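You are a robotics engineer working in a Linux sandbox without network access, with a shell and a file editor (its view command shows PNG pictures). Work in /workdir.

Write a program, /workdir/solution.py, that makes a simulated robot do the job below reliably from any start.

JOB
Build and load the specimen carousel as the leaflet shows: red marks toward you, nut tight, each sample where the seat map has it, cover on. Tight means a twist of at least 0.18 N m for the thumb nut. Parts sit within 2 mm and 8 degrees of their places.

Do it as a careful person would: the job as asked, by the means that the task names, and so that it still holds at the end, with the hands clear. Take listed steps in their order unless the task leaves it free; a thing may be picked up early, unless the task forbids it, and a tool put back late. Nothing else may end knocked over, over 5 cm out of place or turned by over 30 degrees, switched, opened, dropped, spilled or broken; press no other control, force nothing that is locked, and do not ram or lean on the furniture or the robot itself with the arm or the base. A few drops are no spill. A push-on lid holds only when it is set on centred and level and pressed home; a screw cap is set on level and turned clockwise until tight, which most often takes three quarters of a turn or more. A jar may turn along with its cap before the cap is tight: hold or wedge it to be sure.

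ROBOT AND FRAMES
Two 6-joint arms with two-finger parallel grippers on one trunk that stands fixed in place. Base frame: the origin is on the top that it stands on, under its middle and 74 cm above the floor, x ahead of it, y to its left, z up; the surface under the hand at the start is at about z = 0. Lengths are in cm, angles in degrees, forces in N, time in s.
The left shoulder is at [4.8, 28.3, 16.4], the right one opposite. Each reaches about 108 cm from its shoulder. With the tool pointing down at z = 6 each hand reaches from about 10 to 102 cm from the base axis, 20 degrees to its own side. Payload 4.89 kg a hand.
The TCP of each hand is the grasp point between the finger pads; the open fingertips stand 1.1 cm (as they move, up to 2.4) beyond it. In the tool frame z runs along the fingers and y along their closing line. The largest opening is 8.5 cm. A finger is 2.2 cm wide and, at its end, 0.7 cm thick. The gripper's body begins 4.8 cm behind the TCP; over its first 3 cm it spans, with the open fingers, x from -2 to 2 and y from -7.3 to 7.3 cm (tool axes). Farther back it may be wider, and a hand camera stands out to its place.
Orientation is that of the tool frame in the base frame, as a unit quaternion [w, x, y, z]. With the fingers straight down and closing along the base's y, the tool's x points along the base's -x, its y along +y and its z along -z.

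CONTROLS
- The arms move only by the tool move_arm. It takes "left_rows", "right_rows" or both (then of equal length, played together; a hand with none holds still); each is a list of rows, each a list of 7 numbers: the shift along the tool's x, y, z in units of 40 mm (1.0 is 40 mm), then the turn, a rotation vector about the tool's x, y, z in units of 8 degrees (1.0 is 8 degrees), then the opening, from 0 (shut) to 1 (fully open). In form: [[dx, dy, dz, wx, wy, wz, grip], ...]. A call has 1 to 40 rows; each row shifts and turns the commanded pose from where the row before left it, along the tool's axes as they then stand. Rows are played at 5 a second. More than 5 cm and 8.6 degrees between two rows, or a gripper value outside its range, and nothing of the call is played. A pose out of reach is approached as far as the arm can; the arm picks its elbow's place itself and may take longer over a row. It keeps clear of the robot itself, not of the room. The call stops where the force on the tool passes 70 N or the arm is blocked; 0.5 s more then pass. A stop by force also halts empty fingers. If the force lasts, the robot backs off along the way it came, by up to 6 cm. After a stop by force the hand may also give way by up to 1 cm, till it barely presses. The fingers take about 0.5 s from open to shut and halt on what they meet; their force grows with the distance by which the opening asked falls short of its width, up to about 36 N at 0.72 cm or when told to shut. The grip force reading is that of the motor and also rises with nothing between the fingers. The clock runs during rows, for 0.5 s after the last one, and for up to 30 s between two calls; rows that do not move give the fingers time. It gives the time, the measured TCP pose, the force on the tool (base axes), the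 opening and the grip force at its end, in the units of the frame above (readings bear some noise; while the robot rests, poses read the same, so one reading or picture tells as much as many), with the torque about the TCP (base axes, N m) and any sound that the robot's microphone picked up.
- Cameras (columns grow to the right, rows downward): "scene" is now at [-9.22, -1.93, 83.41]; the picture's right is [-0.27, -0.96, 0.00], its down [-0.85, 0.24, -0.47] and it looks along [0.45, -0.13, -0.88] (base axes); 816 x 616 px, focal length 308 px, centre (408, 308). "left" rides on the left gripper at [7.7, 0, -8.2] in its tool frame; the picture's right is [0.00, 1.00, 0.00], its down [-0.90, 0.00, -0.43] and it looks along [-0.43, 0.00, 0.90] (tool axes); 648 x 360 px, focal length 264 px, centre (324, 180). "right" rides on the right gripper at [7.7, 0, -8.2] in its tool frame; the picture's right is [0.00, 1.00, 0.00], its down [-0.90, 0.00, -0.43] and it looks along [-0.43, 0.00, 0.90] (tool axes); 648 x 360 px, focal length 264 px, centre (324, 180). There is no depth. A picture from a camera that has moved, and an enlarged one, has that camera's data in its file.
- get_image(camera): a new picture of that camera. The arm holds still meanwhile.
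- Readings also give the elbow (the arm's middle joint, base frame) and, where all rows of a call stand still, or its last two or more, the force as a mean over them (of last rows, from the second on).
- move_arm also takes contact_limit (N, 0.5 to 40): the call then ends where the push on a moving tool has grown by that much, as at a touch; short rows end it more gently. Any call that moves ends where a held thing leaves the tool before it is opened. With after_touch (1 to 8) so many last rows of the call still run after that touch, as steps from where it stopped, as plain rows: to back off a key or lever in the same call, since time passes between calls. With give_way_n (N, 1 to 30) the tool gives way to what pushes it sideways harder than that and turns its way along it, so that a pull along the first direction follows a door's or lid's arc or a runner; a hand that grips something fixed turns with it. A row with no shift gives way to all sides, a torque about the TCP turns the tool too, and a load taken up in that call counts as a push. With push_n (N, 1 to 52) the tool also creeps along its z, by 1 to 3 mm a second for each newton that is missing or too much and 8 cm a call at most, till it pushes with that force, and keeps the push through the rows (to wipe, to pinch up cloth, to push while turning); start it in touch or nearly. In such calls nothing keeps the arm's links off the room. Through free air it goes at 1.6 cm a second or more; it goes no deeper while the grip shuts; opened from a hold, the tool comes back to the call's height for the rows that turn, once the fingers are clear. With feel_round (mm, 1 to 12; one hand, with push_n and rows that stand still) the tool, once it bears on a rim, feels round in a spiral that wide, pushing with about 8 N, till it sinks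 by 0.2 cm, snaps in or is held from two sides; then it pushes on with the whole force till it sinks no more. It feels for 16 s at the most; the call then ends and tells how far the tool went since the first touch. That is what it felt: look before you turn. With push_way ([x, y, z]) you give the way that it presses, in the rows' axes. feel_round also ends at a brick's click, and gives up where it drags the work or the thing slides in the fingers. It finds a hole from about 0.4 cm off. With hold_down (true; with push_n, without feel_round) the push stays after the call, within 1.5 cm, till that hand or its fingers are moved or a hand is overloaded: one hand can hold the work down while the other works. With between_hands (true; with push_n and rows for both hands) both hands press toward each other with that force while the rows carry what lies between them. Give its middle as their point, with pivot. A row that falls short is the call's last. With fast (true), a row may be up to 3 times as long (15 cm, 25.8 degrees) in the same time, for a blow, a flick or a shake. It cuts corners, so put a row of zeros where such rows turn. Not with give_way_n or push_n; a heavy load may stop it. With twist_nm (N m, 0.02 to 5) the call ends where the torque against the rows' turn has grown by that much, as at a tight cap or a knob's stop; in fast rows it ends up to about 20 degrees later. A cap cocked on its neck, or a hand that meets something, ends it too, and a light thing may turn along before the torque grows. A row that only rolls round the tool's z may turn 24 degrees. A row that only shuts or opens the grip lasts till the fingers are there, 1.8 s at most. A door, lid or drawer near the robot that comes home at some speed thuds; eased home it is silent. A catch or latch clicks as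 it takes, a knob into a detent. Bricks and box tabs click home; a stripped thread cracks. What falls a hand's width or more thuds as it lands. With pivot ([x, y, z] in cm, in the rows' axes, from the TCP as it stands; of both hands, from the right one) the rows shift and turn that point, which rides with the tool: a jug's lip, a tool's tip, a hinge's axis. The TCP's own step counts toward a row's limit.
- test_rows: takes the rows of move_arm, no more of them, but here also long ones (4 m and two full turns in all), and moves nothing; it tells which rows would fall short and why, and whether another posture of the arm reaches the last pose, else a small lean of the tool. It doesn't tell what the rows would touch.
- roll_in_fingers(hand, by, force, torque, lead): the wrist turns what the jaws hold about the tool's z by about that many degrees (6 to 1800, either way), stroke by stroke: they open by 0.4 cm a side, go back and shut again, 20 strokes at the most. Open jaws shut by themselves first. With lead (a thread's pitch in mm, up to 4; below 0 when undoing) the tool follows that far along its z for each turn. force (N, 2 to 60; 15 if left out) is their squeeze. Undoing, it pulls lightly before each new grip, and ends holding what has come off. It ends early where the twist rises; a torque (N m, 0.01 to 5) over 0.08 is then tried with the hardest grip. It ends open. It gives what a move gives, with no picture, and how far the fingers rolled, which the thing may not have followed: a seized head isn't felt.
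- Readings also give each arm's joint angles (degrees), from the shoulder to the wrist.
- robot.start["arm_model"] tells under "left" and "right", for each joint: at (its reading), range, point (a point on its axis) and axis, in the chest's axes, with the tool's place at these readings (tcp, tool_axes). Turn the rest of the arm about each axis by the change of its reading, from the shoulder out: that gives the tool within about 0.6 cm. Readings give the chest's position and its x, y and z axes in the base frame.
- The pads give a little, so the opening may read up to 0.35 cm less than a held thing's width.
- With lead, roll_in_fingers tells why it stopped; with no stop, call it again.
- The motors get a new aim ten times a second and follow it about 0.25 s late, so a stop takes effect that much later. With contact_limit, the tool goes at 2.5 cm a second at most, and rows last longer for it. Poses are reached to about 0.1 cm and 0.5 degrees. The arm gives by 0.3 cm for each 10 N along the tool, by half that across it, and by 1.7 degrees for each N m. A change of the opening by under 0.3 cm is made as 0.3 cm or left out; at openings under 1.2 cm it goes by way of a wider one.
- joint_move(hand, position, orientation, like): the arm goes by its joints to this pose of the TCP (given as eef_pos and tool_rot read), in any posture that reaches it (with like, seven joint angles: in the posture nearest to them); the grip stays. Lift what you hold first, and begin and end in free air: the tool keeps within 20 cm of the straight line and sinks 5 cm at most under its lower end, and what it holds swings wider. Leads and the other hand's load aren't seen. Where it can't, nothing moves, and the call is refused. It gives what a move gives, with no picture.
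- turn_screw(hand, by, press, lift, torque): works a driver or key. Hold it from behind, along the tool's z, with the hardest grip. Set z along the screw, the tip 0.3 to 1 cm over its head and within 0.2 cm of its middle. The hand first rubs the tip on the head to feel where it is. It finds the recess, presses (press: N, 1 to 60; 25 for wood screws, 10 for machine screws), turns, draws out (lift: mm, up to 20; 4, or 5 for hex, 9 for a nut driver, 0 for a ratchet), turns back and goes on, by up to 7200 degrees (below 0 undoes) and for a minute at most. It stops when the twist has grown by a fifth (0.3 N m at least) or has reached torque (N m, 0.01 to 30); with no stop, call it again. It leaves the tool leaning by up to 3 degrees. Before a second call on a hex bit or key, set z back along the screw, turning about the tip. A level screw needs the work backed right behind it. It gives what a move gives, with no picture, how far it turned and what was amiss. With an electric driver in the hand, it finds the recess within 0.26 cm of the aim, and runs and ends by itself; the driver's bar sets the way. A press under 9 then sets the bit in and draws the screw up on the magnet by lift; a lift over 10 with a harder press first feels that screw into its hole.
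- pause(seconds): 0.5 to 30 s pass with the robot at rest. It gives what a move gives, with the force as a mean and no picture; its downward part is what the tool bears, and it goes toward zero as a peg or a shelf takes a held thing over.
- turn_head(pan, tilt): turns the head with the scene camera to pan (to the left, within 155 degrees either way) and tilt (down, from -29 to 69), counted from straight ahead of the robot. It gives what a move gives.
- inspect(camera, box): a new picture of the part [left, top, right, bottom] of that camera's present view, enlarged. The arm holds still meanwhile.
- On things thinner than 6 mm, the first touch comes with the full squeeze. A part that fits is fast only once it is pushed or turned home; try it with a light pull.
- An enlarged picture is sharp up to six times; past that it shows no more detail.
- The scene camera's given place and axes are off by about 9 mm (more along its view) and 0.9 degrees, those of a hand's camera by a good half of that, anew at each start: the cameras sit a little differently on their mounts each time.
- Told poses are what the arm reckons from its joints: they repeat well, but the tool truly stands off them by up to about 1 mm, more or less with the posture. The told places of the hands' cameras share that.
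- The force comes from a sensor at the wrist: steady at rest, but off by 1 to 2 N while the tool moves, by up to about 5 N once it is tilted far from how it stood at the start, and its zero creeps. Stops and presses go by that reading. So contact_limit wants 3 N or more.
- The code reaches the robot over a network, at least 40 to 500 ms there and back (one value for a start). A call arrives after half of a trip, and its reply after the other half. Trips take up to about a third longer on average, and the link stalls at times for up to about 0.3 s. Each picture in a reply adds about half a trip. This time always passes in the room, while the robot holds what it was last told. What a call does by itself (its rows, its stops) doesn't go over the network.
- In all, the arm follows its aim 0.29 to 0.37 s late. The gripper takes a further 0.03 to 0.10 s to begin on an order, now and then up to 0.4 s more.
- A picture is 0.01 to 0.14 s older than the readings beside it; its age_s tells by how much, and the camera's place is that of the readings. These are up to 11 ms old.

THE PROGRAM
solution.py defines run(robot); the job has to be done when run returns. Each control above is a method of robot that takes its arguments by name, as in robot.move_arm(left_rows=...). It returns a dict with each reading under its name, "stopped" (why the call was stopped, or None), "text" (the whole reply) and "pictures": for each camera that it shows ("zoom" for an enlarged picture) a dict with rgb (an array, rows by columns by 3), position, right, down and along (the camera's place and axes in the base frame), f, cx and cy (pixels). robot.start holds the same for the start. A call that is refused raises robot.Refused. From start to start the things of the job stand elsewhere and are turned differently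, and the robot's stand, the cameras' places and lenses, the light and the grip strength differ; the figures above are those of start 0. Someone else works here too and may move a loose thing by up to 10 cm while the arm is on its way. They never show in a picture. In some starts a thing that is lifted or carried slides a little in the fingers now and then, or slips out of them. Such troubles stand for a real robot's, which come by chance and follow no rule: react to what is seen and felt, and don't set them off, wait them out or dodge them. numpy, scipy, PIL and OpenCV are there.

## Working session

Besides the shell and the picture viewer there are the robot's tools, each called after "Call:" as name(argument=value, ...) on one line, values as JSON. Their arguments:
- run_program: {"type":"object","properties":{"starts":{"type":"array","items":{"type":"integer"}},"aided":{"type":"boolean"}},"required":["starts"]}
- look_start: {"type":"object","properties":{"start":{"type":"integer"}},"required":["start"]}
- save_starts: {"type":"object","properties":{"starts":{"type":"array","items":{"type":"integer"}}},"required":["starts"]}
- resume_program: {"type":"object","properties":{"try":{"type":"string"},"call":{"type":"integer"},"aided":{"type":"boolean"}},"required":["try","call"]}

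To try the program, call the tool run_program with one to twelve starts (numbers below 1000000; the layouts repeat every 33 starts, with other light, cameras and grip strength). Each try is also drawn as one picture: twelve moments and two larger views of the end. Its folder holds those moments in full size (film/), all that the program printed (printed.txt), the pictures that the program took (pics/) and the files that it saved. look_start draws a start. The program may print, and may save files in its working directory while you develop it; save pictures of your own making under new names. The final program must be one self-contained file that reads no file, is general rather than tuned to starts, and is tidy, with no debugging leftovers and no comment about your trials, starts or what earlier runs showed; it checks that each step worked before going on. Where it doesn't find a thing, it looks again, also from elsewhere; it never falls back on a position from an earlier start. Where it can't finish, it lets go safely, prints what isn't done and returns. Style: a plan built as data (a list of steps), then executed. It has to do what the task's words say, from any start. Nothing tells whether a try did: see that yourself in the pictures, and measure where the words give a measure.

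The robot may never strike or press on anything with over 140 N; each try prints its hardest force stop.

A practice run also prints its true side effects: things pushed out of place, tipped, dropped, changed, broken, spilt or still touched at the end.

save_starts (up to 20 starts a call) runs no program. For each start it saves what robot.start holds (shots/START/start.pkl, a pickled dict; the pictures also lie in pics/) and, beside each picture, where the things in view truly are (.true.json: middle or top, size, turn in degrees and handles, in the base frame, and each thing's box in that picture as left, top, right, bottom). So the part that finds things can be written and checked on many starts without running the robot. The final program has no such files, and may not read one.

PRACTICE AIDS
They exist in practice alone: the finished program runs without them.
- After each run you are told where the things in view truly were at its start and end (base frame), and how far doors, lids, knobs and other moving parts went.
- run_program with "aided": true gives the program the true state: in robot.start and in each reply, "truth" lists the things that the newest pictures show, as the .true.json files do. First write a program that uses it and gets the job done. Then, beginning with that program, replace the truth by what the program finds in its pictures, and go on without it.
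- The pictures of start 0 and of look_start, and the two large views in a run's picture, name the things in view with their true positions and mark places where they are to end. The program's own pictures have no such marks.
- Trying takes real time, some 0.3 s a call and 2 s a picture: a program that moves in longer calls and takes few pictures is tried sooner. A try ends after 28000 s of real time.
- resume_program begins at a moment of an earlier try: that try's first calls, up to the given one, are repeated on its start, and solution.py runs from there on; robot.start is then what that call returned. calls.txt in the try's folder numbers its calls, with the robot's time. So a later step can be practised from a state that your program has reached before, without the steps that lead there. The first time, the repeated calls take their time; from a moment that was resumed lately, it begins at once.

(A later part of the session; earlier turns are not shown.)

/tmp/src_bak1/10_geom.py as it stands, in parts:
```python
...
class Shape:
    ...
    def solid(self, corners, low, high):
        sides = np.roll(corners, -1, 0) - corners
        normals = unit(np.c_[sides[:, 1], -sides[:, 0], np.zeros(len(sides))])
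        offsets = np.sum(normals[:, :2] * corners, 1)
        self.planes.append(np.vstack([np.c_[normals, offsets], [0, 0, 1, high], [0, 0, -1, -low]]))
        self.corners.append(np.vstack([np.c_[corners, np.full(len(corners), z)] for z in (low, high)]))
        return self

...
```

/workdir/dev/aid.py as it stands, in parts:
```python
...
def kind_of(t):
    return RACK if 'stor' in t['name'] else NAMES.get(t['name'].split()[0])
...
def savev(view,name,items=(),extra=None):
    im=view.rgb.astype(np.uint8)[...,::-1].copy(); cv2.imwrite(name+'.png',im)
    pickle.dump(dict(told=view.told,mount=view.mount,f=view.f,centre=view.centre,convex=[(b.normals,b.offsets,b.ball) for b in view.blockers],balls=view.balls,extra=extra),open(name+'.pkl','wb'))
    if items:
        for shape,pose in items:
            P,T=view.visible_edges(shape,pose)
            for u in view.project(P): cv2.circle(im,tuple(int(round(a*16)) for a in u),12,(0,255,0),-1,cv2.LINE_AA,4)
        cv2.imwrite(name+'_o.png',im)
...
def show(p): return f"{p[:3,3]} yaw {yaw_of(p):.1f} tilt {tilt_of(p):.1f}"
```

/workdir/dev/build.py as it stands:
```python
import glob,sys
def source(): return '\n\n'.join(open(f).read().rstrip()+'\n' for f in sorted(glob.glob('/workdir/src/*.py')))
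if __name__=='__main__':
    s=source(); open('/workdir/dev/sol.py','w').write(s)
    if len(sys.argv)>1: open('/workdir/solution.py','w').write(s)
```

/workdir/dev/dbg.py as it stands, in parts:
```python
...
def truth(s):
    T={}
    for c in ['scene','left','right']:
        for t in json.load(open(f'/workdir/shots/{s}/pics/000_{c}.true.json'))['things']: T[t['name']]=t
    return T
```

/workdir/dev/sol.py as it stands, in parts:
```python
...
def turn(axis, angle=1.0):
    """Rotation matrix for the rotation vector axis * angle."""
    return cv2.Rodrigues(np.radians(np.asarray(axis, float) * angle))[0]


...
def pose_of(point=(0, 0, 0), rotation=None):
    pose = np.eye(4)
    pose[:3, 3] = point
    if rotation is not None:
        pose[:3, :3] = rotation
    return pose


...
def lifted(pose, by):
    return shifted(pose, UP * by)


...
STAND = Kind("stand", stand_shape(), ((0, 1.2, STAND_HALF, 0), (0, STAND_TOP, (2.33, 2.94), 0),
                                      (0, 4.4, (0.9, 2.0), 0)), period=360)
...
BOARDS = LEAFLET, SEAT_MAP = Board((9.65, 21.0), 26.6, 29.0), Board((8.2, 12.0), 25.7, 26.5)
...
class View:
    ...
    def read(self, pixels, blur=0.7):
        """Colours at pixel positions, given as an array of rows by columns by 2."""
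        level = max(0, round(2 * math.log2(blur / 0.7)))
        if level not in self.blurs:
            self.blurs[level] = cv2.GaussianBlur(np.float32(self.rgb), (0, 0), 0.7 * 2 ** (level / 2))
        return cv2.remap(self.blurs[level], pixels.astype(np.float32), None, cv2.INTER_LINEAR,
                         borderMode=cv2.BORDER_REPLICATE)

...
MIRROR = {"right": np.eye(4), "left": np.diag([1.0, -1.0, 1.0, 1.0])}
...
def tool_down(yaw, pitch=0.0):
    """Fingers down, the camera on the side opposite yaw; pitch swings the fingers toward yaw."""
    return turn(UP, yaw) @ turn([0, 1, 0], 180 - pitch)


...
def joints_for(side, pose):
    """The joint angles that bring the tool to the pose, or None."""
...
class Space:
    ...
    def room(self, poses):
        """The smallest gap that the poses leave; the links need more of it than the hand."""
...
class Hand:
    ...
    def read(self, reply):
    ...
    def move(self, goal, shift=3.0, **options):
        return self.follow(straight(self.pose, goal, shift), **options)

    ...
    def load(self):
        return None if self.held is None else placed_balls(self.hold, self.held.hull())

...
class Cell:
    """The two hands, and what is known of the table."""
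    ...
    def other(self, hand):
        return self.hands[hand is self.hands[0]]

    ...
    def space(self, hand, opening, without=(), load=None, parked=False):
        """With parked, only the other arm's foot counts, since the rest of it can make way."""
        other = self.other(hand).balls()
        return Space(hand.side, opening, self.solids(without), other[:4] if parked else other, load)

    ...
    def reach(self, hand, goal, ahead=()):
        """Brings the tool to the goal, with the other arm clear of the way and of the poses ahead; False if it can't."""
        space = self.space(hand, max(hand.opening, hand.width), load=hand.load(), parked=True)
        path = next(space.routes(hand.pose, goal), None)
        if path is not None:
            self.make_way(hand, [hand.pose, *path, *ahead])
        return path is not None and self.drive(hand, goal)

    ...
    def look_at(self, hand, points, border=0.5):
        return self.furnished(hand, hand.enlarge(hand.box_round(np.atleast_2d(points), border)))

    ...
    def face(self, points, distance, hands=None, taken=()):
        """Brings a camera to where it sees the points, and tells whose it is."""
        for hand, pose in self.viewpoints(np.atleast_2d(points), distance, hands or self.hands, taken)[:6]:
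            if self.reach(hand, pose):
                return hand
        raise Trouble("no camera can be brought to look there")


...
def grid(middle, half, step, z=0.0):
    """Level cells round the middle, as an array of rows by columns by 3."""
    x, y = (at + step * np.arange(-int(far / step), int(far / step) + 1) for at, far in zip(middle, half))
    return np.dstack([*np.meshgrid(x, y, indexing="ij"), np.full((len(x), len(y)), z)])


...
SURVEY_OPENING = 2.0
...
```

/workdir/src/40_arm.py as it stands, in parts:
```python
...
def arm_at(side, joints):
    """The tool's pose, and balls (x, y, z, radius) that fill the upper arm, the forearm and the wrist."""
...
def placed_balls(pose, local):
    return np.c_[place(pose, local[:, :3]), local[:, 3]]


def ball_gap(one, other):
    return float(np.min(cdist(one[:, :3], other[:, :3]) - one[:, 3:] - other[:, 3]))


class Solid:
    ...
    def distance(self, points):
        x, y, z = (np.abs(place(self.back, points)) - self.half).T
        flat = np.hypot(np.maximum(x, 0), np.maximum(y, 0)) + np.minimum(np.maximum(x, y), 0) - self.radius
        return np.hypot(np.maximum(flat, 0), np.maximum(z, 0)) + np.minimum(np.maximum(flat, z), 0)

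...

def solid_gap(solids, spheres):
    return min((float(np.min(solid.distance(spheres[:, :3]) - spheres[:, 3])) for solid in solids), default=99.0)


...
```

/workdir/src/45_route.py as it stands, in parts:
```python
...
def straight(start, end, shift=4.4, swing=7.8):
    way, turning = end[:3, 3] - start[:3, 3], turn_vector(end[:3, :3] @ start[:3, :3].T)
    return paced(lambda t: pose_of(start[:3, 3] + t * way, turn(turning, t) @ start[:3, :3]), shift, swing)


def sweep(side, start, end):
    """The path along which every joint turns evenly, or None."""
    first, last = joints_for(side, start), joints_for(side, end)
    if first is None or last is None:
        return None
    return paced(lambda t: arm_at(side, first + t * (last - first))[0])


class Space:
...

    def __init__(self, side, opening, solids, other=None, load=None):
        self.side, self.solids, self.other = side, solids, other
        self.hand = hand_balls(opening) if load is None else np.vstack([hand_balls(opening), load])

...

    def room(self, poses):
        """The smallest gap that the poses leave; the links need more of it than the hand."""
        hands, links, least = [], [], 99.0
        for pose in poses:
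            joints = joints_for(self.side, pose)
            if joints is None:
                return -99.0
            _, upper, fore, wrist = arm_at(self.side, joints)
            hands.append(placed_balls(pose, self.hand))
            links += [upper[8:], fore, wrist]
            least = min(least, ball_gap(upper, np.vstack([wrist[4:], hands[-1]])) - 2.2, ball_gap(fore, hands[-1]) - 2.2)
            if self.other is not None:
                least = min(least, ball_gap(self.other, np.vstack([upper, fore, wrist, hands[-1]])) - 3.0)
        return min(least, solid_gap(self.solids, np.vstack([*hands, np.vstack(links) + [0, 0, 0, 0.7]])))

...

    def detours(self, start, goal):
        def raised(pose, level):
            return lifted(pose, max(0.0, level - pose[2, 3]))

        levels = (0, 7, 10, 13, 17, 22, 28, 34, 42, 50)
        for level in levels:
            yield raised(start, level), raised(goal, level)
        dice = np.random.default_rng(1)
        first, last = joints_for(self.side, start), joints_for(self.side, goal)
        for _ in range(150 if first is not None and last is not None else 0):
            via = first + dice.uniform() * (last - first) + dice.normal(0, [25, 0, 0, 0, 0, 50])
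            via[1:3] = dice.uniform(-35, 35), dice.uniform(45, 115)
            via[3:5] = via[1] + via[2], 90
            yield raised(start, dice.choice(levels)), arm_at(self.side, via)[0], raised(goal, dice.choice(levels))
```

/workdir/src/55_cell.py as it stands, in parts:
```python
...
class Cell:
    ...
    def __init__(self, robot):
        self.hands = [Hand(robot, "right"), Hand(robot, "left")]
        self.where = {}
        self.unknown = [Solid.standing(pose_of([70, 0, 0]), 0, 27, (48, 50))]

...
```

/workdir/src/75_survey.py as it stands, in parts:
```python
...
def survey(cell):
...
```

View /tmp/m0.png

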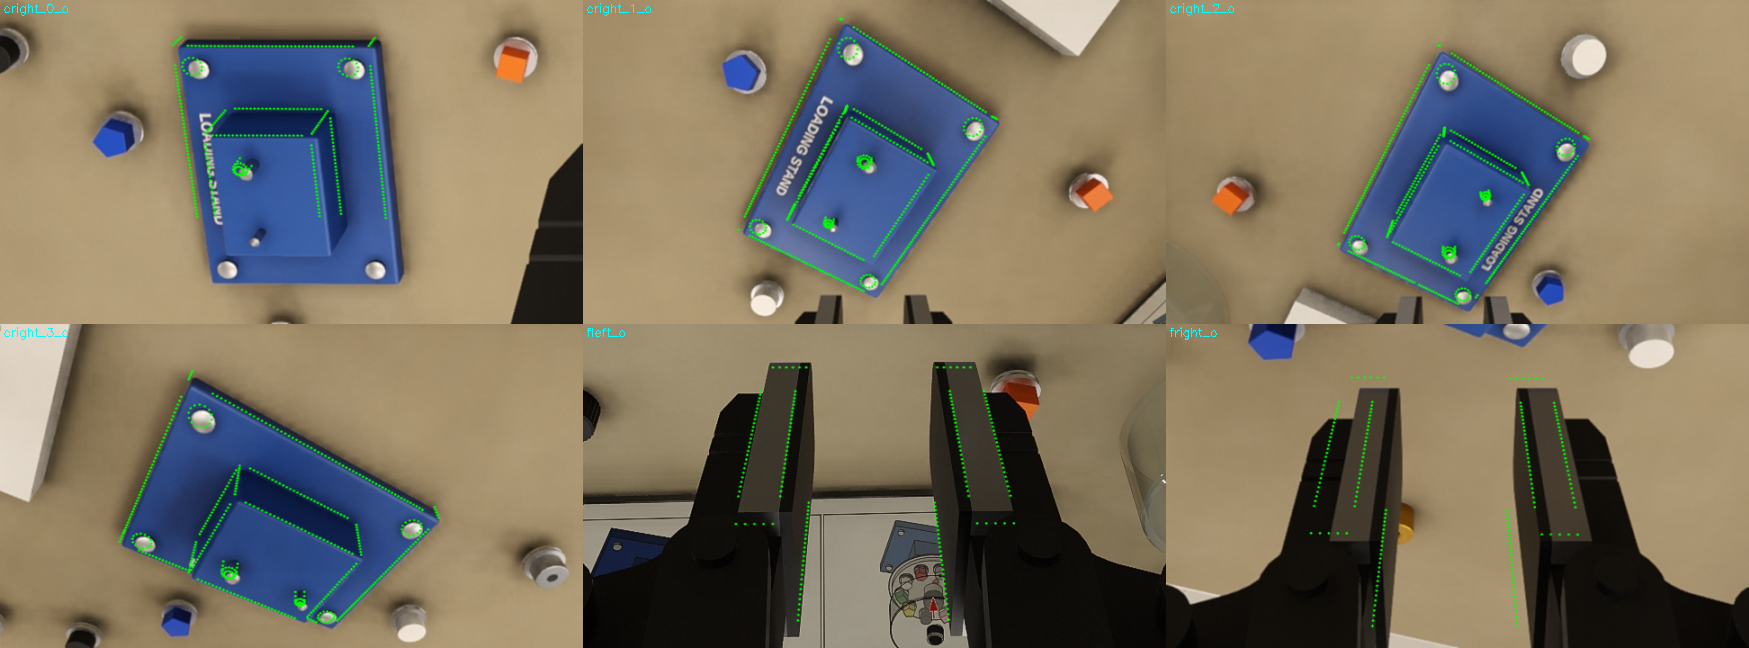

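```bash
cd /workdir
cat > solution.py <<'E'
import sys; sys.path.insert(0,'/workdir/dev')
from aid import *
class Spy:
    def __init__(s,r): s.r=r; s.T={}; s.start=r.start; s.note(r.start)
    def note(s,x):
        for t in x.get('truth') or []: s.T[t['name']+(str(round(t['centre'][0])) if t['name']=='leaflet' else '')]=t
        return x
    def __getattr__(s,n): return lambda **k: s.note(getattr(s.r,n)(**k))
def run(robot):
    robot=Spy(robot); C=Cell(robot); C.debug={}
    S=survey(C)
    side=lambda v:[h.side for h in C.hands if v.mount is h.mount]
    for i,s in enumerate(S):
        for j,v in enumerate(s.views): savev(v,f's{i}_{j}',extra=side(v))
    for k,(views,fv,w,pose,st) in C.debug.items():
        for j,v in enumerate(views): savev(v,f'c{k}_{j}',extra=st)
        savev(fv,f'f{k}',extra=(w,pose))
    pickle.dump([C.where[k] for k in (STAND,*BOARDS)],open('fixed.pkl','wb'))
    pickle.dump(robot.T,open('truth.pkl','wb'))
    for n,t in list(robot.T.items()):
        k=kind_of(t)
        if k and k.is_sample and (t['tilt']>5 or t['foot_top_z'][0]>.5):
            P=grid(t['centre'],(1.3,1.3),1.3,t['centre'][2]).reshape(-1,3); taken=[]
            for j in range(2):
                h=C.face(P,22,None,taken); v=C.look_at(h,P,.8); taken.append(v.eye); savev(v,f'near_{n.split()[0]}_{j}',extra=side(v))
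E
sed -i '/print(hand.side, hand.mount/d' src/75_survey.py; python3 dev/build.py
```

```text
(no output)
```

Call:
run_program(starts=[1,4,6,7,9,10,11,13,14,16,20,23], aided=true)

```text
start 1: the program ran to its end; ended at 61 s after 70 calls; force stops 0; side effects: none; picture: runs/021_start1/film.png
truly, at the start (base frame, cm): stage shuttle middle [41.7, -10.7, 2.8], turned 6.0 degrees; height sleeve middle [29.0, -27.3, 0.6], turned -5.0 degrees; stub turret middle [25.5, -38.7, 1.0], turned 14.0 degrees; beam current cup middle [36.2, 19.5, 1.0], turned -102.0 degrees; garnet sample middle [25.5, -22.4, 1.0], turned -138.0 degrees; alumina sample middle [40.9, 20.8, 1.0], turned 106.0 degrees; malachite sample middle [35.6, 28.8, 1.0], turned -59.0 degrees; sulphur sample middle [26.5, 9.5, 1.9], turned 177.0 degrees; graphite sample middle [38.3, -2.2, 1.0], turned 163.0 degrees; rhodonite sample middle [17.0, -7.5, 1.0], turned -75.0 degrees; azurite sample middle [13.4, -12.9, 1.0], turned 82.0 degrees; carnelian sample middle [43.6, -2.3, 1.0], turned 43.0 degrees; fluorite sample middle [27.2, -0.4, 1.0], turned -109.0 degrees; dust cover middle [40.0, 7.5, 2.7], turned -90.0 degrees; thumb nut middle [34.8, -21.5, 0.6], turned 72.0 degrees; leaflet middle [57.4, -19.5, 13.3], turned -90.0 degrees
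truly, at the end (base frame, cm): stage shuttle middle [41.7, -10.7, 2.8], turned 6.0 degrees; height sleeve middle [29.0, -27.3, 0.6], turned -5.0 degrees; stub turret middle [25.5, -38.7, 1.0], turned 14.0 degrees; beam current cup middle [36.2, 19.5, 1.0], turned -102.0 degrees; garnet sample middle [25.5, -22.4, 1.0], turned -138.0 degrees; alumina sample middle [40.9, 20.8, 1.0], turned 106.0 degrees; malachite sample middle [35.6, 28.8, 1.0], turned -59.0 degrees; sulphur sample middle [26.5, 9.5, 1.9], turned 177.0 degrees; graphite sample middle [38.3, -2.2, 1.0], turned 163.0 degrees; rhodonite sample middle [17.0, -7.5, 1.0], turned -75.0 degrees; azurite sample middle [13.4, -12.9, 1.0], turned 82.0 degrees; carnelian sample middle [43.6, -2.3, 1.0], turned 43.0 degrees; fluorite sample middle [27.2, -0.4, 1.0], turned -109.0 degrees; dust cover middle [40.0, 7.5, 2.7], turned -90.0 degrees; thumb nut middle [34.8, -21.5, 0.6], turned 72.0 degrees; stub storage block middle [26.1, 12.1, 0.8], turned -89.0 degrees

start 4: the program ran to its end; ended at 83 s after 69 calls; force stops 0; side effects: none; picture: runs/021_start4/film.png
truly, at the start (base frame, cm): stage shuttle middle [14.7, 5.6, 2.8], turned -92.0 degrees; height sleeve middle [10.7, -5.1, 0.6], turned 99.0 degrees; stub turret middle [32.2, -26.5, 1.0], turned 154.0 degrees; beam current cup middle [24.2, 18.0, 1.9], turned -4.0 degrees; alumina sample middle [37.5, -15.3, 1.0], turned 153.0 degrees; malachite sample middle [41.3, 22.0, 1.0], turned 177.0 degrees; sulphur sample middle [37.7, 34.1, 1.0], turned 102.0 degrees; graphite sample middle [22.1, -4.5, 1.0], turned 106.0 degrees; rhodonite sample middle [42.0, 42.9, 1.0], turned -55.0 degrees; azurite sample middle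 [27.2, -12.0, 1.0], turned -125.0 degrees; fluorite sample middle [40.7, 14.1, 1.0], turned -4.0 degrees; dust cover middle [38.9, 3.6, 2.7], turned 161.0 degrees; thumb nut middle [39.8, -7.7, 0.6], turned 52.0 degrees; leaflet middle [57.4, -4.5, 13.3], turned -90.0 degrees; seat map middle [55.6, 33.2, 12.8], turned -76.0 degrees; leaflet middle [78.6, 5.5, 13.3], turned 90.0 degrees
truly, at the end (base frame, cm): stage shuttle middle [14.7, 5.6, 2.8], turned -92.0 degrees; height sleeve middle [10.7, -5.1, 0.6], turned 99.0 degrees; stub turret middle [32.2, -26.5, 1.0], turned 154.0 degrees; beam current cup middle [24.2, 18.0, 1.9], turned -4.0 degrees; garnet sample middle [16.0, 34.2, 1.0], turned 148.0 degrees; alumina sample middle [37.5, -15.3, 1.0], turned 153.0 degrees; malachite sample middle [41.3, 22.0, 1.0], turned 177.0 degrees; sulphur sample middle [37.7, 34.1, 1.0], turned 102.0 degrees; graphite sample middle [22.1, -4.5, 1.0], turned 106.0 degrees; rhodonite sample middle [42.0, 42.9, 1.0], turned -55.0 degrees; azurite sample middle [27.2, -12.0, 1.0], turned -125.0 degrees; carnelian sample middle [14.0, 29.1, 1.0], turned -47.0 degrees; fluorite sample middle [40.7, 14.1, 1.0], turned -4.0 degrees; dust cover middle [38.9, 3.6, 2.7], turned 161.0 degrees; thumb nut middle [39.8, -7.7, 0.6], turned 52.0 degrees; stub storage block middle [26.5, 27.0, 0.8], turned -90.0 degrees

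start 6: the program ran to its end; ended at 68 s after 74 calls; force stops 0; side effects: none; picture: runs/021_start6/film.png
truly, at the start (base frame, cm): stage shuttle middle [40.8, 5.4, 2.8], turned 137.0 degrees; height sleeve middle [30.8, -9.5, 0.6], turned 111.0 degrees; stub turret middle [33.8, -37.2, 1.0], turned 167.0 degrees; beam current cup middle [27.1, 8.7, 0.9], turned -167.0 degrees; garnet sample middle [15.0, 3.4, 1.0], turned -129.0 degrees; alumina sample middle [14.2, -6.4, 1.0], turned 13.0 degrees; malachite sample middle [36.7, 31.1, 1.0], turned 113.0 degrees; sulphur sample middle [42.8, 29.1, 1.0], turned 121.0 degrees; graphite sample middle [24.6, -12.0, 1.0], turned 129.0 degrees; rhodonite sample middle [7.7, 9.3, 1.0], turned 58.0 degrees; azurite sample middle [11.2, 18.8, 1.0], turned -166.0 degrees; carnelian sample middle [41.9, 34.3, 1.0], turned -125.0 degrees; dust cover middle [39.5, 18.3, 2.7], turned -92.0 degrees; thumb nut middle [25.2, -20.5, 0.6], turned 140.0 degrees; leaflet middle [56.2, -11.7, 13.3], turned -89.0 degrees; seat map middle [58.5, 27.8, 12.8], turned -91.0 degrees
truly, at the end (base frame, cm): stage shuttle middle [40.8, 5.4, 2.8], turned 137.0 degrees; stub turret middle [33.8, -37.2, 1.0], turned 167.0 degrees; beam current cup middle [27.1, 8.7, 0.9], turned -167.0 degrees; garnet sample middle [15.0, 3.4, 1.0], turned -129.0 degrees; alumina sample middle [14.2, -6.4, 1.0], turned 13.0 degrees; malachite sample middle [36.7, 31.1, 1.0], turned 113.0 degrees; sulphur sample middle [42.8, 29.1, 1.0], turned 121.0 degrees; graphite sample middle [24.6, -12.0, 1.0], turned 129.0 degrees; rhodonite sample middle [7.7, 9.3, 1.0], turned 58.0 degrees; azurite sample middle [11.2, 18.8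, 1.0], turned -166.0 degrees; carnelian sample middle [41.9, 34.3, 1.0], turned -125.0 degrees; dust cover middle [39.5, 18.3, 2.7], turned -92.0 degrees; thumb nut middle [25.2, -20.5, 0.6], turned 140.0 degrees; stub storage block middle [26.5, 22.0, 0.8], turned -90.0 degrees; leaflet middle [56.2, -11.7, 13.3], turned -89.0 degrees; seat map middle [58.5, 27.8, 12.8], turned -91.0 degrees

start 7: the program crashed; ended at 6 s after 4 calls; force stops 0; side effects: none; picture: runs/021_start7/film.png
truly, at the start (base frame, cm): stage shuttle middle [17.6, -1.4, 2.8], turned -91.0 degrees; height sleeve middle [36.4, -23.6, 0.6], turned -42.0 degrees; stub turret middle [20.7, -20.8, 1.0], turned -113.0 degrees; beam current cup middle [36.3, -8.1, 1.0], turned 22.0 degrees; garnet sample middle [38.6, 1.3, 1.0], turned 93.0 degrees; alumina sample middle [15.6, 6.2, 1.0], turned 147.0 degrees; sulphur sample middle [28.3, -8.8, 2.0], turned -161.0 degrees; graphite sample middle [38.8, -13.0, 1.0], turned -54.0 degrees; rhodonite sample middle [34.4, 29.2, 0.9], turned 65.0 degrees; azurite sample middle [13.5, 12.9, 1.0], turned -98.0 degrees; carnelian sample middle [32.7, 32.1, 1.0], turned 5.0 degrees; fluorite sample middle [15.3, 25.9, 1.0], turned -143.0 degrees; dust cover middle [41.2, 19.3, 2.7], turned 95.0 degrees; thumb nut middle [40.8, -4.6, 0.6], turned 21.0 degrees; seat map middle [58.0, 21.3, 12.8], turned -93.0 degrees; leaflet middle [56.0, -15.0, 13.3], turned -91.0 degrees
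truly, at the end (base frame, cm): stage shuttle middle [17.6, -1.4, 2.8], turned -91.0 degrees; height sleeve middle [36.4, -23.6, 0.6], turned -42.0 degrees; stub turret middle [20.7, -20.8, 1.0], turned -113.0 degrees; beam current cup middle [36.3, -8.1, 1.0], turned 22.0 degrees; garnet sample middle [38.6, 1.3, 1.0], turned 93.0 degrees; alumina sample middle [15.6, 6.2, 1.0], turned 147.0 degrees; sulphur sample middle [28.3, -8.8, 2.0], turned -161.0 degrees; graphite sample middle [38.8, -13.0, 1.0], turned -54.0 degrees; rhodonite sample middle [34.4, 29.2, 0.9], turned 65.0 degrees; azurite sample middle [13.5, 12.9, 1.0], turned -98.0 degrees; carnelian sample middle [32.7, 32.1, 1.0], turned 5.0 degrees; fluorite sample middle [15.3, 25.9, 1.0], turned -143.0 degrees; dust cover middle [41.2, 19.3, 2.7], turned 95.0 degrees; thumb nut middle [40.8, -4.6, 0.6], turned 21.0 degrees; leaflet middle [56.0, -15.0, 13.3], turned -91.0 degrees
Traceback (most recent call last):
  File "solution.py", line 11, in run
    S=survey(C)
  File "/workdir/dev/sol.py", line 1171, in survey
    far_views = find_stand(cell)
  File "/workdir/dev/sol.py", line 1137, in find_stand
    cell.travel(hand, mirror @ pose_of(point, tool_down(yaw, -8)) @ mirror)
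    ~~~~~~~~~~~^^^^^^^^^^^^^^^^^^^^^^^^^^^^^^^^^^^^^^^^^^^^^^^^^^^^^^^^^^^^
  File "/workdir/dev/sol.py", line 927, in travel
    raise Trouble(f"no clear way for the {hand.side} arm")
sol.Trouble: no clear way for the left arm

start 9: the program ran to its end; ended at 82 s after 69 calls; force stops 0; side effects: none; picture: runs/021_start9/film.png
truly, at the start (base frame, cm): stage shuttle middle [29.3, -17.8, 2.8], turned 43.0 degrees; height sleeve middle [41.5, -23.8, 0.6], turned 162.0 degrees; stub turret middle [27.3, -37.8, 1.0], turned 98.0 degrees; beam current cup middle [23.0, 4.7, 1.0], turned -78.0 degrees; garnet sample middle [27.6, 40.0, 1.0], turned -110.0 degrees; alumina sample middle [38.8, -9.4, 1.0], turned 45.0 degrees; malachite sample middle [6.9, 3.4, 1.0], turned 149.0 degrees; sulphur sample middle [35.2, 31.3, 1.0], turned -121.0 degrees; graphite sample middle [12.3, -3.9, 1.0], turned -89.0 degrees; rhodonite sample middle [31.4, -10.5, 1.0], turned -56.0 degrees; azurite sample middle [34.7, -3.7, 1.0], turned 45.0 degrees; carnelian sample middle [11.7, 21.6, 1.0], turned 165.0 degrees; fluorite sample middle [33.4, 23.3, 1.0], turned 129.0 degrees; dust cover middle [39.5, 12.3, 2.7], turned -85.0 degrees; thumb nut middle [24.7, -27.7, 0.6], turned -95.0 degrees; seat map middle [57.0, 25.6, 12.8], turned -89.0 degrees
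truly, at the end (base frame, cm): stage shuttle middle [29.3, -17.8, 2.8], turned 43.0 degrees; height sleeve middle [41.5, -23.8, 0.6], turned 162.0 degrees; stub turret middle [27.3, -37.8, 1.0], turned 98.0 degrees; beam current cup middle [23.0, 4.7, 1.0], turned -78.0 degrees; alumina sample middle [38.8, -9.4, 1.0], turned 45.0 degrees; malachite sample middle [6.9, 3.4, 1.0], turned 149.0 degrees; sulphur sample middle [35.2, 31.3, 1.0], turned -121.0 degrees; graphite sample middle [12.3, -3.9, 1.0], turned -89.0 degrees; rhodonite sample middle [31.4, -10.5, 1.0], turned -56.0 degrees; azurite sample middle [34.7, -3.7, 1.0], turned 45.0 degrees; carnelian sample middle [11.7, 21.6, 1.0], turned 165.0 degrees; fluorite sample middle [33.4, 23.3, 1.0], turned 129.0 degrees; dust cover middle [39.5, 12.3, 2.7], turned -85.0 degrees; thumb nut middle [24.7, -27.7, 0.6], turned -95.0 degrees; stub storage block middle [26.5, 17.0, 0.8], turned -90.0 degrees; leaflet middle [57.4, -14.5, 13.3], turned -90.0 degrees

start 10: the program ran to its end; ended at 61 s after 72 calls; force stops 0; side effects: none; picture: runs/021_start10/film.png
truly, at the start (base frame, cm): stage shuttle middle [14.6, -18.2, 2.8], turned 64.0 degrees; height sleeve middle [35.6, -1.5, 0.6], turned 6.0 degrees; stub turret middle [29.0, -32.8, 1.0], turned -10.0 degrees; beam current cup middle [22.4, -14.7, 1.0], turned -57.0 degrees; alumina sample middle [42.9, -14.0, 1.0], turned 10.0 degrees; sulphur sample middle [32.7, -11.4, 1.0], turned 82.0 degrees; graphite sample middle [19.9, -0.5, 0.8], turned -168.0 degrees; rhodonite sample middle [8.6, 27.1, 1.0], turned -59.0 degrees; azurite sample middle [28.4, -14.4, 1.0], turned -29.0 degrees; carnelian sample middle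 [14.1, 23.4, 1.0], turned 98.0 degrees; fluorite sample middle [8.8, 4.7, 1.0], turned 102.0 degrees; dust cover middle [39.9, 15.9, 2.7], turned 162.0 degrees; thumb nut middle [30.8, -21.2, 0.6], turned 59.0 degrees; leaflet middle [56.4, -17.9, 13.3], turned -89.0 degrees; leaflet middle [78.6, -4.5, 13.3], turned 90.0 degrees; seat map middle [57.4, 21.5, 12.8], turned -90.0 degrees
truly, at the end (base frame, cm): stage shuttle middle [14.6, -18.2, 2.8], turned 64.0 degrees; height sleeve middle [35.6, -1.5, 0.6], turned 6.0 degrees; stub turret middle [29.0, -32.8, 1.0], turned -10.0 degrees; beam current cup middle [22.4, -14.7, 1.0], turned -57.0 degrees; garnet sample middle [9.1, 0.3, 1.0], turned 63.0 degrees; alumina sample middle [42.9, -14.0, 1.0], turned 10.0 degrees; malachite sample middle [23.7, 32.4, 1.0], turned -38.0 degrees; sulphur sample middle [32.7, -11.4, 1.0], turned 82.0 degrees; graphite sample middle [19.9, -0.5, 0.8], turned -168.0 degrees; rhodonite sample middle [8.6, 27.1, 1.0], turned -59.0 degrees; azurite sample middle [28.4, -14.4, 1.0], turned -29.0 degrees; carnelian sample middle [14.1, 23.4, 1.0], turned 98.0 degrees; fluorite sample middle [8.8, 4.7, 1.0], turned 102.0 degrees; dust cover middle [39.9, 15.9, 2.7], turned 162.0 degrees; thumb nut middle [30.8, -21.2, 0.6], turned 59.0 degrees; stub storage block middle [26.5, 17.0, 0.8], turned -90.0 degrees

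start 11: the program ran to its end; ended at 86 s after 73 calls; force stops 0; side effects: none; picture: runs/021_start11/film.png
truly, at the start (base frame, cm): stage shuttle middle [29.9, -26.7, 2.8], turned -127.0 degrees; height sleeve middle [40.0, -26.2, 0.6], turned 125.0 degrees; stub turret middle [8.9, -21.6, 1.0], turned -75.0 degrees; beam current cup middle [37.7, 19.1, 1.0], turned 104.0 degrees; garnet sample middle [2.5, 11.5, 1.0], turned 142.0 degrees; alumina sample middle [11.0, -8.0, 1.0], turned -134.0 degrees; malachite sample middle [33.6, 21.2, 1.0], turned -169.0 degrees; sulphur sample middle [15.4, -2.2, 1.0], turned 112.0 degrees; graphite sample middle [36.5, -9.1, 1.0], turned -176.0 degrees; rhodonite sample middle [10.9, 8.8, 1.0], turned 126.0 degrees; azurite sample middle [29.2, -9.8, 2.0], turned -56.0 degrees; carnelian sample middle [28.7, 26.6, 1.0], turned -143.0 degrees; fluorite sample middle [18.3, 3.4, 1.0], turned 76.0 degrees; dust cover middle [39.6, 2.2, 2.7], turned 1.0 degrees; thumb nut middle [43.2, -8.4, 0.6], turned -32.0 degrees; leaflet middle [57.4, -19.5, 13.3], turned -90.0 degrees
truly, at the end (base frame, cm): stage shuttle middle [29.9, -26.7, 2.8], turned -127.0 degrees; height sleeve middle [40.0, -26.2, 0.6], turned 125.0 degrees; stub turret middle [8.9, -21.6, 1.0], turned -75.0 degrees; beam current cup middle [37.7, 19.1, 1.0], turned 104.0 degrees; garnet sample middle [2.5, 11.5, 1.0], turned 142.0 degrees; alumina sample middle [11.0, -8.0, 1.0], turned -134.0 degrees; malachite sample middle [33.6, 21.2, 1.0], turned -169.0 degrees; sulphur sample middle [15.4, -2.2, 1.0], turned 112.0 degrees; graphite sample middle [36.5, -9.1, 1.0], turned -176.0 degrees; rhodonite sample middle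 [10.9, 8.8, 1.0], turned 126.0 degrees; azurite sample middle [29.2, -9.8, 2.0], turned -56.0 degrees; fluorite sample middle [18.3, 3.4, 1.0], turned 76.0 degrees; thumb nut middle [43.2, -8.4, 0.6], turned -32.0 degrees; stub storage block middle [26.5, 12.0, 0.8], turned -90.0 degrees; seat map middle [49.6, 23.9, 12.8], turned -87.0 degrees

start 13: the program ran to its end; ended at 60 s after 65 calls; force stops 0; side effects: none; picture: runs/021_start13/film.png
truly, at the start (base frame, cm): stage shuttle middle [59.6, 23.5, 2.8], turned -4.0 degrees; height sleeve middle [57.4, -7.9, 0.6], turned 160.0 degrees; stub turret middle [78.8, 37.6, 1.0], turned -171.0 degrees; beam current cup middle [83.2, 4.6, 1.0], turned 17.0 degrees; garnet sample middle [58.6, 8.5, 1.0], turned 94.0 degrees; alumina sample middle [58.7, 2.0, 1.0], turned -23.0 degrees; malachite sample middle [83.4, -28.2, 1.0], turned 52.0 degrees; sulphur sample middle [93.0, -13.4, 1.0], turned -34.0 degrees; graphite sample middle [72.3, 20.1, 1.0], turned -150.0 degrees; rhodonite sample middle [89.2, -30.0, 1.0], turned -66.0 degrees; azurite sample middle [84.6, 11.4, 1.0], turned -74.0 degrees; carnelian sample middle [93.9, -4.2, 1.0], turned 147.0 degrees; fluorite sample middle [66.9, 8.2, 1.0], turned -121.0 degrees; dust cover middle [59.8, -30.4, 2.7], turned -87.0 degrees; thumb nut middle [87.9, -1.3, 0.6], turned -23.0 degrees; leaflet middle [43.5, 14.7, 13.3], turned 88.0 degrees
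truly, at the end (base frame, cm): stage shuttle middle [59.6, 23.5, 2.8], turned -4.0 degrees; height sleeve middle [57.4, -7.9, 0.6], turned 160.0 degrees; stub turret middle [78.8, 37.6, 1.0], turned -171.0 degrees; beam current cup middle [83.2, 4.6, 1.0], turned 17.0 degrees; garnet sample middle [58.6, 8.5, 1.0], turned 94.0 degrees; alumina sample middle [58.7, 2.0, 1.0], turned -23.0 degrees; malachite sample middle [83.4, -28.2, 1.0], turned 52.0 degrees; sulphur sample middle [93.0, -13.4, 1.0], turned -34.0 degrees; graphite sample middle [72.3, 20.1, 1.0], turned -150.0 degrees; rhodonite sample middle [89.2, -30.0, 1.0], turned -66.0 degrees; azurite sample middle [84.6, 11.4, 1.0], turned -74.0 degrees; carnelian sample middle [93.9, -4.2, 1.0], turned 147.0 degrees; fluorite sample middle [66.9, 8.2, 1.0], turned -121.0 degrees; dust cover middle [59.8, -30.4, 2.7], turned -87.0 degrees; thumb nut middle [87.9, -1.3, 0.6], turned -23.0 degrees; seat map middle [43.0, -20.7, 12.8], turned 92.0 degrees

start 14: the program ran to its end; ended at 64 s after 69 calls; force stops 0; side effects: none; picture: runs/021_start14/film.png
truly, at the start (base frame, cm): stage shuttle middle [34.1, -5.3, 2.8], turned 72.0 degrees; height sleeve middle [7.8, -6.7, 0.6], turned 143.0 degrees; stub turret middle [5.7, -27.4, 1.0], turned -173.0 degrees; beam current cup middle [31.7, 5.5, 1.0], turned -101.0 degrees; garnet sample middle [30.5, -14.2, 1.0], turned -150.0 degrees; alumina sample middle [6.8, 11.7, 1.0], turned 2.0 degrees; malachite sample middle [5.3, 6.3, 1.0], turned -96.0 degrees; graphite sample middle [16.1, -17.3, 1.0], turned 24.0 degrees; rhodonite sample middle [13.2, 16.4, 1.0], turned -26.0 degrees; azurite sample middle [28.5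, 0.3, 1.0], turned -87.0 degrees; carnelian sample middle [21.6, -5.1, 2.0], turned -47.0 degrees; dust cover middle [36.5, 15.9, 2.7], turned 91.0 degrees; thumb nut middle [19.4, -29.9, 0.6], turned 31.0 degrees; seat map middle [53.2, 20.1, 12.8], turned -89.0 degrees; leaflet middle [48.7, -23.2, 13.3], turned -90.0 degrees; leaflet middle [73.6, -9.5, 13.3], turned 90.0 degrees
truly, at the end (base frame, cm): stage shuttle middle [34.1, -5.3, 2.8], turned 72.0 degrees; height sleeve middle [7.8, -6.7, 0.6], turned 143.0 degrees; stub turret middle [5.7, -27.4, 1.0], turned -173.0 degrees; beam current cup middle [31.7, 5.5, 1.0], turned -101.0 degrees; garnet sample middle [30.5, -14.2, 1.0], turned -150.0 degrees; alumina sample middle [6.8, 11.7, 1.0], turned 2.0 degrees; malachite sample middle [5.3, 6.3, 1.0], turned -96.0 degrees; sulphur sample middle [18.7, 31.8, 1.0], turned -33.0 degrees; graphite sample middle [16.1, -17.3, 1.0], turned 24.0 degrees; rhodonite sample middle [13.2, 16.4, 1.0], turned -26.0 degrees; azurite sample middle [28.5, 0.3, 1.0], turned -87.0 degrees; carnelian sample middle [21.6, -5.1, 2.0], turned -47.0 degrees; fluorite sample middle [23.1, 29.7, 1.0], turned 91.0 degrees; dust cover middle [36.5, 15.9, 2.7], turned 91.0 degrees; thumb nut middle [19.4, -29.9, 0.6], turned 31.0 degrees; stub storage block middle [21.5, 12.0, 0.8], turned -90.0 degrees

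start 16: the program ran to its end; ended at 62 s after 70 calls; force stops 0; side effects: none; picture: runs/021_start16/film.png
truly, at the start (base frame, cm): stage shuttle middle [13.3, -11.7, 2.8], turned -167.0 degrees; height sleeve middle [24.6, -14.4, 0.6], turned -105.0 degrees; stub turret middle [12.8, -25.9, 1.0], turned -119.0 degrees; beam current cup middle [2.1, 9.4, 1.0], turned 3.0 degrees; garnet sample middle [9.2, -4.6, 1.0], turned -2.0 degrees; alumina sample middle [27.6, -9.9, 1.0], turned -42.0 degrees; malachite sample middle [6.6, 8.0, 1.0], turned -164.0 degrees; sulphur sample middle [7.1, 13.0, 1.0], turned 140.0 degrees; graphite sample middle [30.7, -1.2, 1.0], turned -69.0 degrees; rhodonite sample middle [8.6, 17.4, 1.0], turned 17.0 degrees; azurite sample middle [38.6, 4.3, 1.0], turned -128.0 degrees; carnelian sample middle [30.8, 9.1, 1.0], turned 160.0 degrees; fluorite sample middle [31.8, 13.7, 1.0], turned -23.0 degrees; dust cover middle [34.7, 35.7, 2.7], turned 5.0 degrees; thumb nut middle [31.4, -7.3, 0.6], turned 29.0 degrees; leaflet middle [52.2, -12.6, 13.3], turned -89.0 degrees
truly, at the end (base frame, cm): stage shuttle middle [13.3, -11.7, 2.8], turned -167.0 degrees; height sleeve middle [24.6, -14.4, 0.6], turned -105.0 degrees; stub turret middle [12.8, -25.9, 1.0], turned -119.0 degrees; beam current cup middle [2.1, 9.4, 1.0], turned 3.0 degrees; garnet sample middle [9.2, -4.6, 1.0], turned -2.0 degrees; alumina sample middle [27.6, -9.9, 1.0], turned -42.0 degrees; malachite sample middle [6.6, 8.0, 1.0], turned -164.0 degrees; sulphur sample middle [7.1, 13.0, 1.0], turned 140.0 degrees; graphite sample middle [30.7, -1.2, 1.0], turned -69.0 degrees; rhodonite sample middle [8.6, 17.4,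 1.0], turned 17.0 degrees; azurite sample middle [38.6, 4.3, 1.0], turned -128.0 degrees; carnelian sample middle [30.8, 9.1, 1.0], turned 160.0 degrees; fluorite sample middle [31.8, 13.7, 1.0], turned -23.0 degrees; dust cover middle [34.7, 35.7, 2.7], turned 5.0 degrees; thumb nut middle [31.4, -7.3, 0.6], turned 29.0 degrees; leaflet middle [52.2, -12.6, 13.3], turned -89.0 degrees

start 20: the program ran to its end; ended at 85 s after 76 calls; force stops 0; side effects: none; picture: runs/021_start20/film.png
truly, at the start (base frame, cm): stage shuttle middle [17.4, -23.6, 2.8], turned -116.0 degrees; height sleeve middle [6.5, 8.3, 0.6], turned -135.0 degrees; stub turret middle [24.5, -36.9, 1.0], turned 179.0 degrees; beam current cup middle [10.9, -0.8, 1.0], turned -149.0 degrees; garnet sample middle [4.6, 8.2, 0.8], turned 94.0 degrees; alumina sample middle [32.3, -19.5, 0.8], turned -60.0 degrees; malachite sample middle [26.5, 33.6, 1.0], turned -87.0 degrees; sulphur sample middle [31.7, -2.1, 1.0], turned -158.0 degrees; graphite sample middle [8.5, 14.4, 1.0], turned 101.0 degrees; rhodonite sample middle [30.9, -10.5, 1.0], turned -42.0 degrees; azurite sample middle [37.0, -8.4, 1.0], turned -178.0 degrees; carnelian sample middle [13.9, 4.6, 1.0], turned 1.0 degrees; fluorite sample middle [29.7, 24.5, 1.0], turned -30.0 degrees; dust cover middle [35.7, 14.0, 2.7], turned -89.0 degrees; thumb nut middle [36.9, -16.1, 0.6], turned -89.0 degrees; leaflet middle [51.8, -18.5, 13.3], turned -88.0 degrees
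truly, at the end (base frame, cm): stage shuttle middle [17.4, -23.6, 2.8], turned -116.0 degrees; stub turret middle [24.5, -36.9, 1.0], turned 179.0 degrees; beam current cup middle [10.9, -0.8, 1.0], turned -149.0 degrees; alumina sample middle [32.3, -19.5, 0.8], turned -60.0 degrees; sulphur sample middle [31.7, -2.1, 1.0], turned -158.0 degrees; rhodonite sample middle [30.9, -10.5, 1.0], turned -42.0 degrees; azurite sample middle [37.0, -8.4, 1.0], turned -178.0 degrees; carnelian sample middle [13.9, 4.6, 1.0], turned 1.0 degrees; fluorite sample middle [29.7, 24.5, 1.0], turned -30.0 degrees; dust cover middle [35.7, 14.0, 2.7], turned -89.0 degrees; thumb nut middle [36.9, -16.1, 0.6], turned -89.0 degrees; leaflet middle [51.8, -18.5, 13.3], turned -88.0 degrees; stub storage block middle [21.5, 17.0, 0.8], turned -90.0 degrees; seat map middle [51.8, 19.6, 12.8], turned -91.0 degrees; leaflet middle [73.6, -4.5, 13.3], turned 90.0 degrees

start 23: the program ran to its end; ended at 102 s after 83 calls; force stops 0; side effects: none; picture: runs/021_start23/film.png
truly, at the start (base frame, cm): stage shuttle middle [23.2, -18.5, 2.8], turned 164.0 degrees; height sleeve middle [35.2, -0.3, 0.6], turned 142.0 degrees; stub turret middle [21.2, -38.6, 1.0], turned -180.0 degrees; beam current cup middle [31.1, -17.3, 1.0], turned 160.0 degrees; alumina sample middle [39.5, -13.7, 1.0], turned -134.0 degrees; malachite sample middle [12.4, -3.2, 1.0], turned -145.0 degrees; sulphur sample middle [33.8, 16.8, 0.8], turned 120.0 degrees; graphite sample middle [37.3, -6.8, 1.0], turned -43.0 degrees; rhodonite sample middle [12.2, -9.9, 1.0], turned 33.0 degrees; azurite sample middle [21.1, -2.0, 2.0], turned 40.0 degrees; carnelian sample middle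 [21.9, 2.7, 0.8], turned 27.0 degrees; fluorite sample middle [11.4, 10.2, 1.0], turned 96.0 degrees; dust cover middle [41.1, 17.3, 2.7], turned 99.0 degrees; thumb nut middle [33.1, -22.2, 0.6], turned 178.0 degrees; seat map middle [58.7, 21.6, 12.8], turned -90.0 degrees; leaflet middle [55.2, -22.3, 13.3], turned -84.0 degrees
truly, at the end (base frame, cm): stage shuttle middle [23.2, -18.5, 2.8], turned 164.0 degrees; stub turret middle [21.2, -38.6, 1.0], turned -180.0 degrees; beam current cup middle [31.1, -17.3, 1.0], turned 160.0 degrees; garnet sample middle [20.4, 32.8, 1.0], turned 36.0 degrees; alumina sample middle [39.5, -13.7, 1.0], turned -134.0 degrees; malachite sample middle [12.4, -3.2, 1.0], turned -145.0 degrees; sulphur sample middle [33.8, 16.8, 0.8], turned 120.0 degrees; rhodonite sample middle [12.2, -9.9, 1.0], turned 33.0 degrees; azurite sample middle [21.1, -2.0, 2.0], turned 40.0 degrees; carnelian sample middle [21.9, 2.7, 0.8], turned 27.0 degrees; fluorite sample middle [11.4, 10.2, 1.0], turned 96.0 degrees; dust cover middle [41.1, 17.3, 2.7], turned 99.0 degrees; thumb nut middle [33.1, -22.2, 0.6], turned 178.0 degrees; stub storage block middle [26.5, 17.0, 0.8], turned -90.0 degrees; seat map middle [58.7, 21.6, 12.8], turned -90.0 degrees; leaflet middle [55.2, -22.3, 13.3], turned -84.0 degrees
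```

```bash
cd /workdir; cat > dev/fake.py <<'E'
from dbg import *
class Fake:
    class Refused(Exception): pass
    def __init__(s,n):
        s.start=pickle.load(open(f'/workdir/shots/{n}/start.pkl','rb')); s.st={k:v for k,v in s.start.items() if k!='pictures'}; s.rows=0
    def move_arm(s,**k):
        for side in ('left','right'):
            if side+'_rows' not in k: continue
            p=pose_of(s.st[side+'_eef_pos'],Rotation.from_quat(np.roll(s.st[side+'_tool_rot'],-1)).as_matrix())
            for r in k[side+'_rows']:
                assert np.linalg.norm(r[:3])*4<=5 and np.linalg.norm(r[3:6])*8<=8.6,r
                p=p@pose_of(np.array(r[:3])*4,turn(np.array(r[3:6])*8)); s.rows+=1
            s.st[side+'_eef_pos']=p[:3,3]; s.st[side+'_tool_rot']=np.roll(Rotation.from_matrix(p[:3,:3]).as_quat(),1); s.st[side+'_width']=r[6]*8.5
            j=joints_for(side,p); assert j is not None,(side,show(p)); s.st[side+'_joint angles']=np.insert(j,2,0)
        return dict(s.st)
    def test_rows(s,**k): return {}
    def inspect(s,camera,box): return {'pictures':{'zoom':s.start['pictures'][camera]}}
E
cat > dev/t8.py <<'E'
from fake import *
for n in range(40):
    C=Cell(Fake(n))
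    for hand in C.hands:
        hand.opening = SURVEY_OPENING
        hand.move(lifted(hand.pose, max(1.0, 40 - hand.pose[2, 3])), 4.4)
    for hand in C.hands:
        m=MIRROR[hand.side]; g=m@pose_of([50,-22,50],tool_down(90,-8))@m
        r0=C.space(hand,2).room([hand.pose]),C.space(hand,2).room([g])
        if not C.reach(hand,g): print(n,hand.side,'fail',r0,hand.joints,C.other(hand).joints)
    print(n,C.hands[0].robot.rows,end=';')
E
cd dev; python3 t8.py
```

```text
0 32;1 32;2 31;3 33;4 35;5 35;6 33;7 left fail (0.49388254660448716, 7.127788058885387) [-44.115  -9.623  90.948  81.243  90.08  -44.   ] [ 12.37    2.623  64.229  65.127  97.813 -77.513]
7 20;8 34;9 32;10 33;11 34;12 31;13 34;14 36;15 35;16 35;17 32;18 33;19 35;20 34;21 33;22 32;23 33;24 34;25 34;26 32;27 32;28 35;29 34;30 33;31 33;32 32;33 33;34 32;35 35;36 33;37 34;38 33;39 35;
```

```bash
cd /workdir; python3 - <<'E'
s=open('src/45_route.py').read()
a=s.index('    def room(self, poses)'); b=s.index('    def detours')
s=s[:a]+'''    def rooms(self, poses):
        """The smallest gap that each pose leaves; the links need more of it than the hand."""
        spheres, least = [], []
        for pose in poses:
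            joints = joints_for(self.side, pose)
            if joints is None:
                return np.full(len(poses), -99.0)
            _, upper, fore, wrist = arm_at(self.side, joints)
            hand = placed_balls(pose, self.hand)
            spheres.append(np.vstack([hand, np.vstack([upper[8:], fore, wrist]) + [0, 0, 0, 0.7]]))
            least.append(min(ball_gap(upper, np.vstack([wrist[4:], hand])) - 2.2, ball_gap(fore, hand) - 2.2,
                             ball_gap(self.other, np.vstack([upper, fore, wrist, hand])) - 3.0))
        return np.minimum(least, solid_gaps(self.solids, np.vstack(spheres)).reshape(len(poses), -1).min(1))

    def room(self, poses):
        return float(self.rooms(poses).min())

    def routes(self, start, goal):
        """Paths from start to goal that keep clear, the simplest first. They may be tight only near their ends."""
        ends = [(pose[:3, 3], self.room([pose]) - 0.15) for pose in (start, goal)]
        for stops in self.detours(start, goal):
            legs = [straight(start, stops[0]), *(sweep(self.side, a, b) for a, b in zip(stops, stops[1:])),
                    straight(stops[-1], goal)]
            if any(leg is None for leg in legs):
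                continue
            path = sum(legs, [])
            need = [min(1.5, *(room + 0.25 * gap(pose[:3, 3], point) for point, room in ends)) for pose in path]
            if not path or np.all(self.rooms(path) >= need):
                yield path

'''+s[b:]
s=s.replace("solids, other=None, load=None","solids, other, load=None")
open('src/45_route.py','w').write(s)
s=open('src/40_arm.py').read()
a=s.index('def solid_gap('); b=s.index('TABLE = ')
s=s[:a]+'''def solid_gaps(solids, spheres):
    """How far each ball is from the nearest solid."""
    return np.min([solid.distance(spheres[:, :3]) for solid in solids], axis=0) - spheres[:, 3]


'''+s[b:]
open('src/40_arm.py','w').write(s)
s=open('src/55_cell.py').read()
s=s.replace("0, 27, (48, 50))]","0, 27, (44, 50))]")
open('src/55_cell.py','w').write(s)
E
cd dev; python3 t8.py
```

```text
0 32;1 32;2 31;3 33;4 35;5 35;6 33;7 33;8 34;9 32;10 33;11 34;12 31;13 34;14 36;15 35;16 35;17 32;18 33;19 35;20 34;21 33;22 32;23 33;24 34;25 34;26 32;27 32;28 35;29 34;30 33;31 33;32 32;33 33;34 32;35 35;36 33;37 34;38 33;39 35;
```

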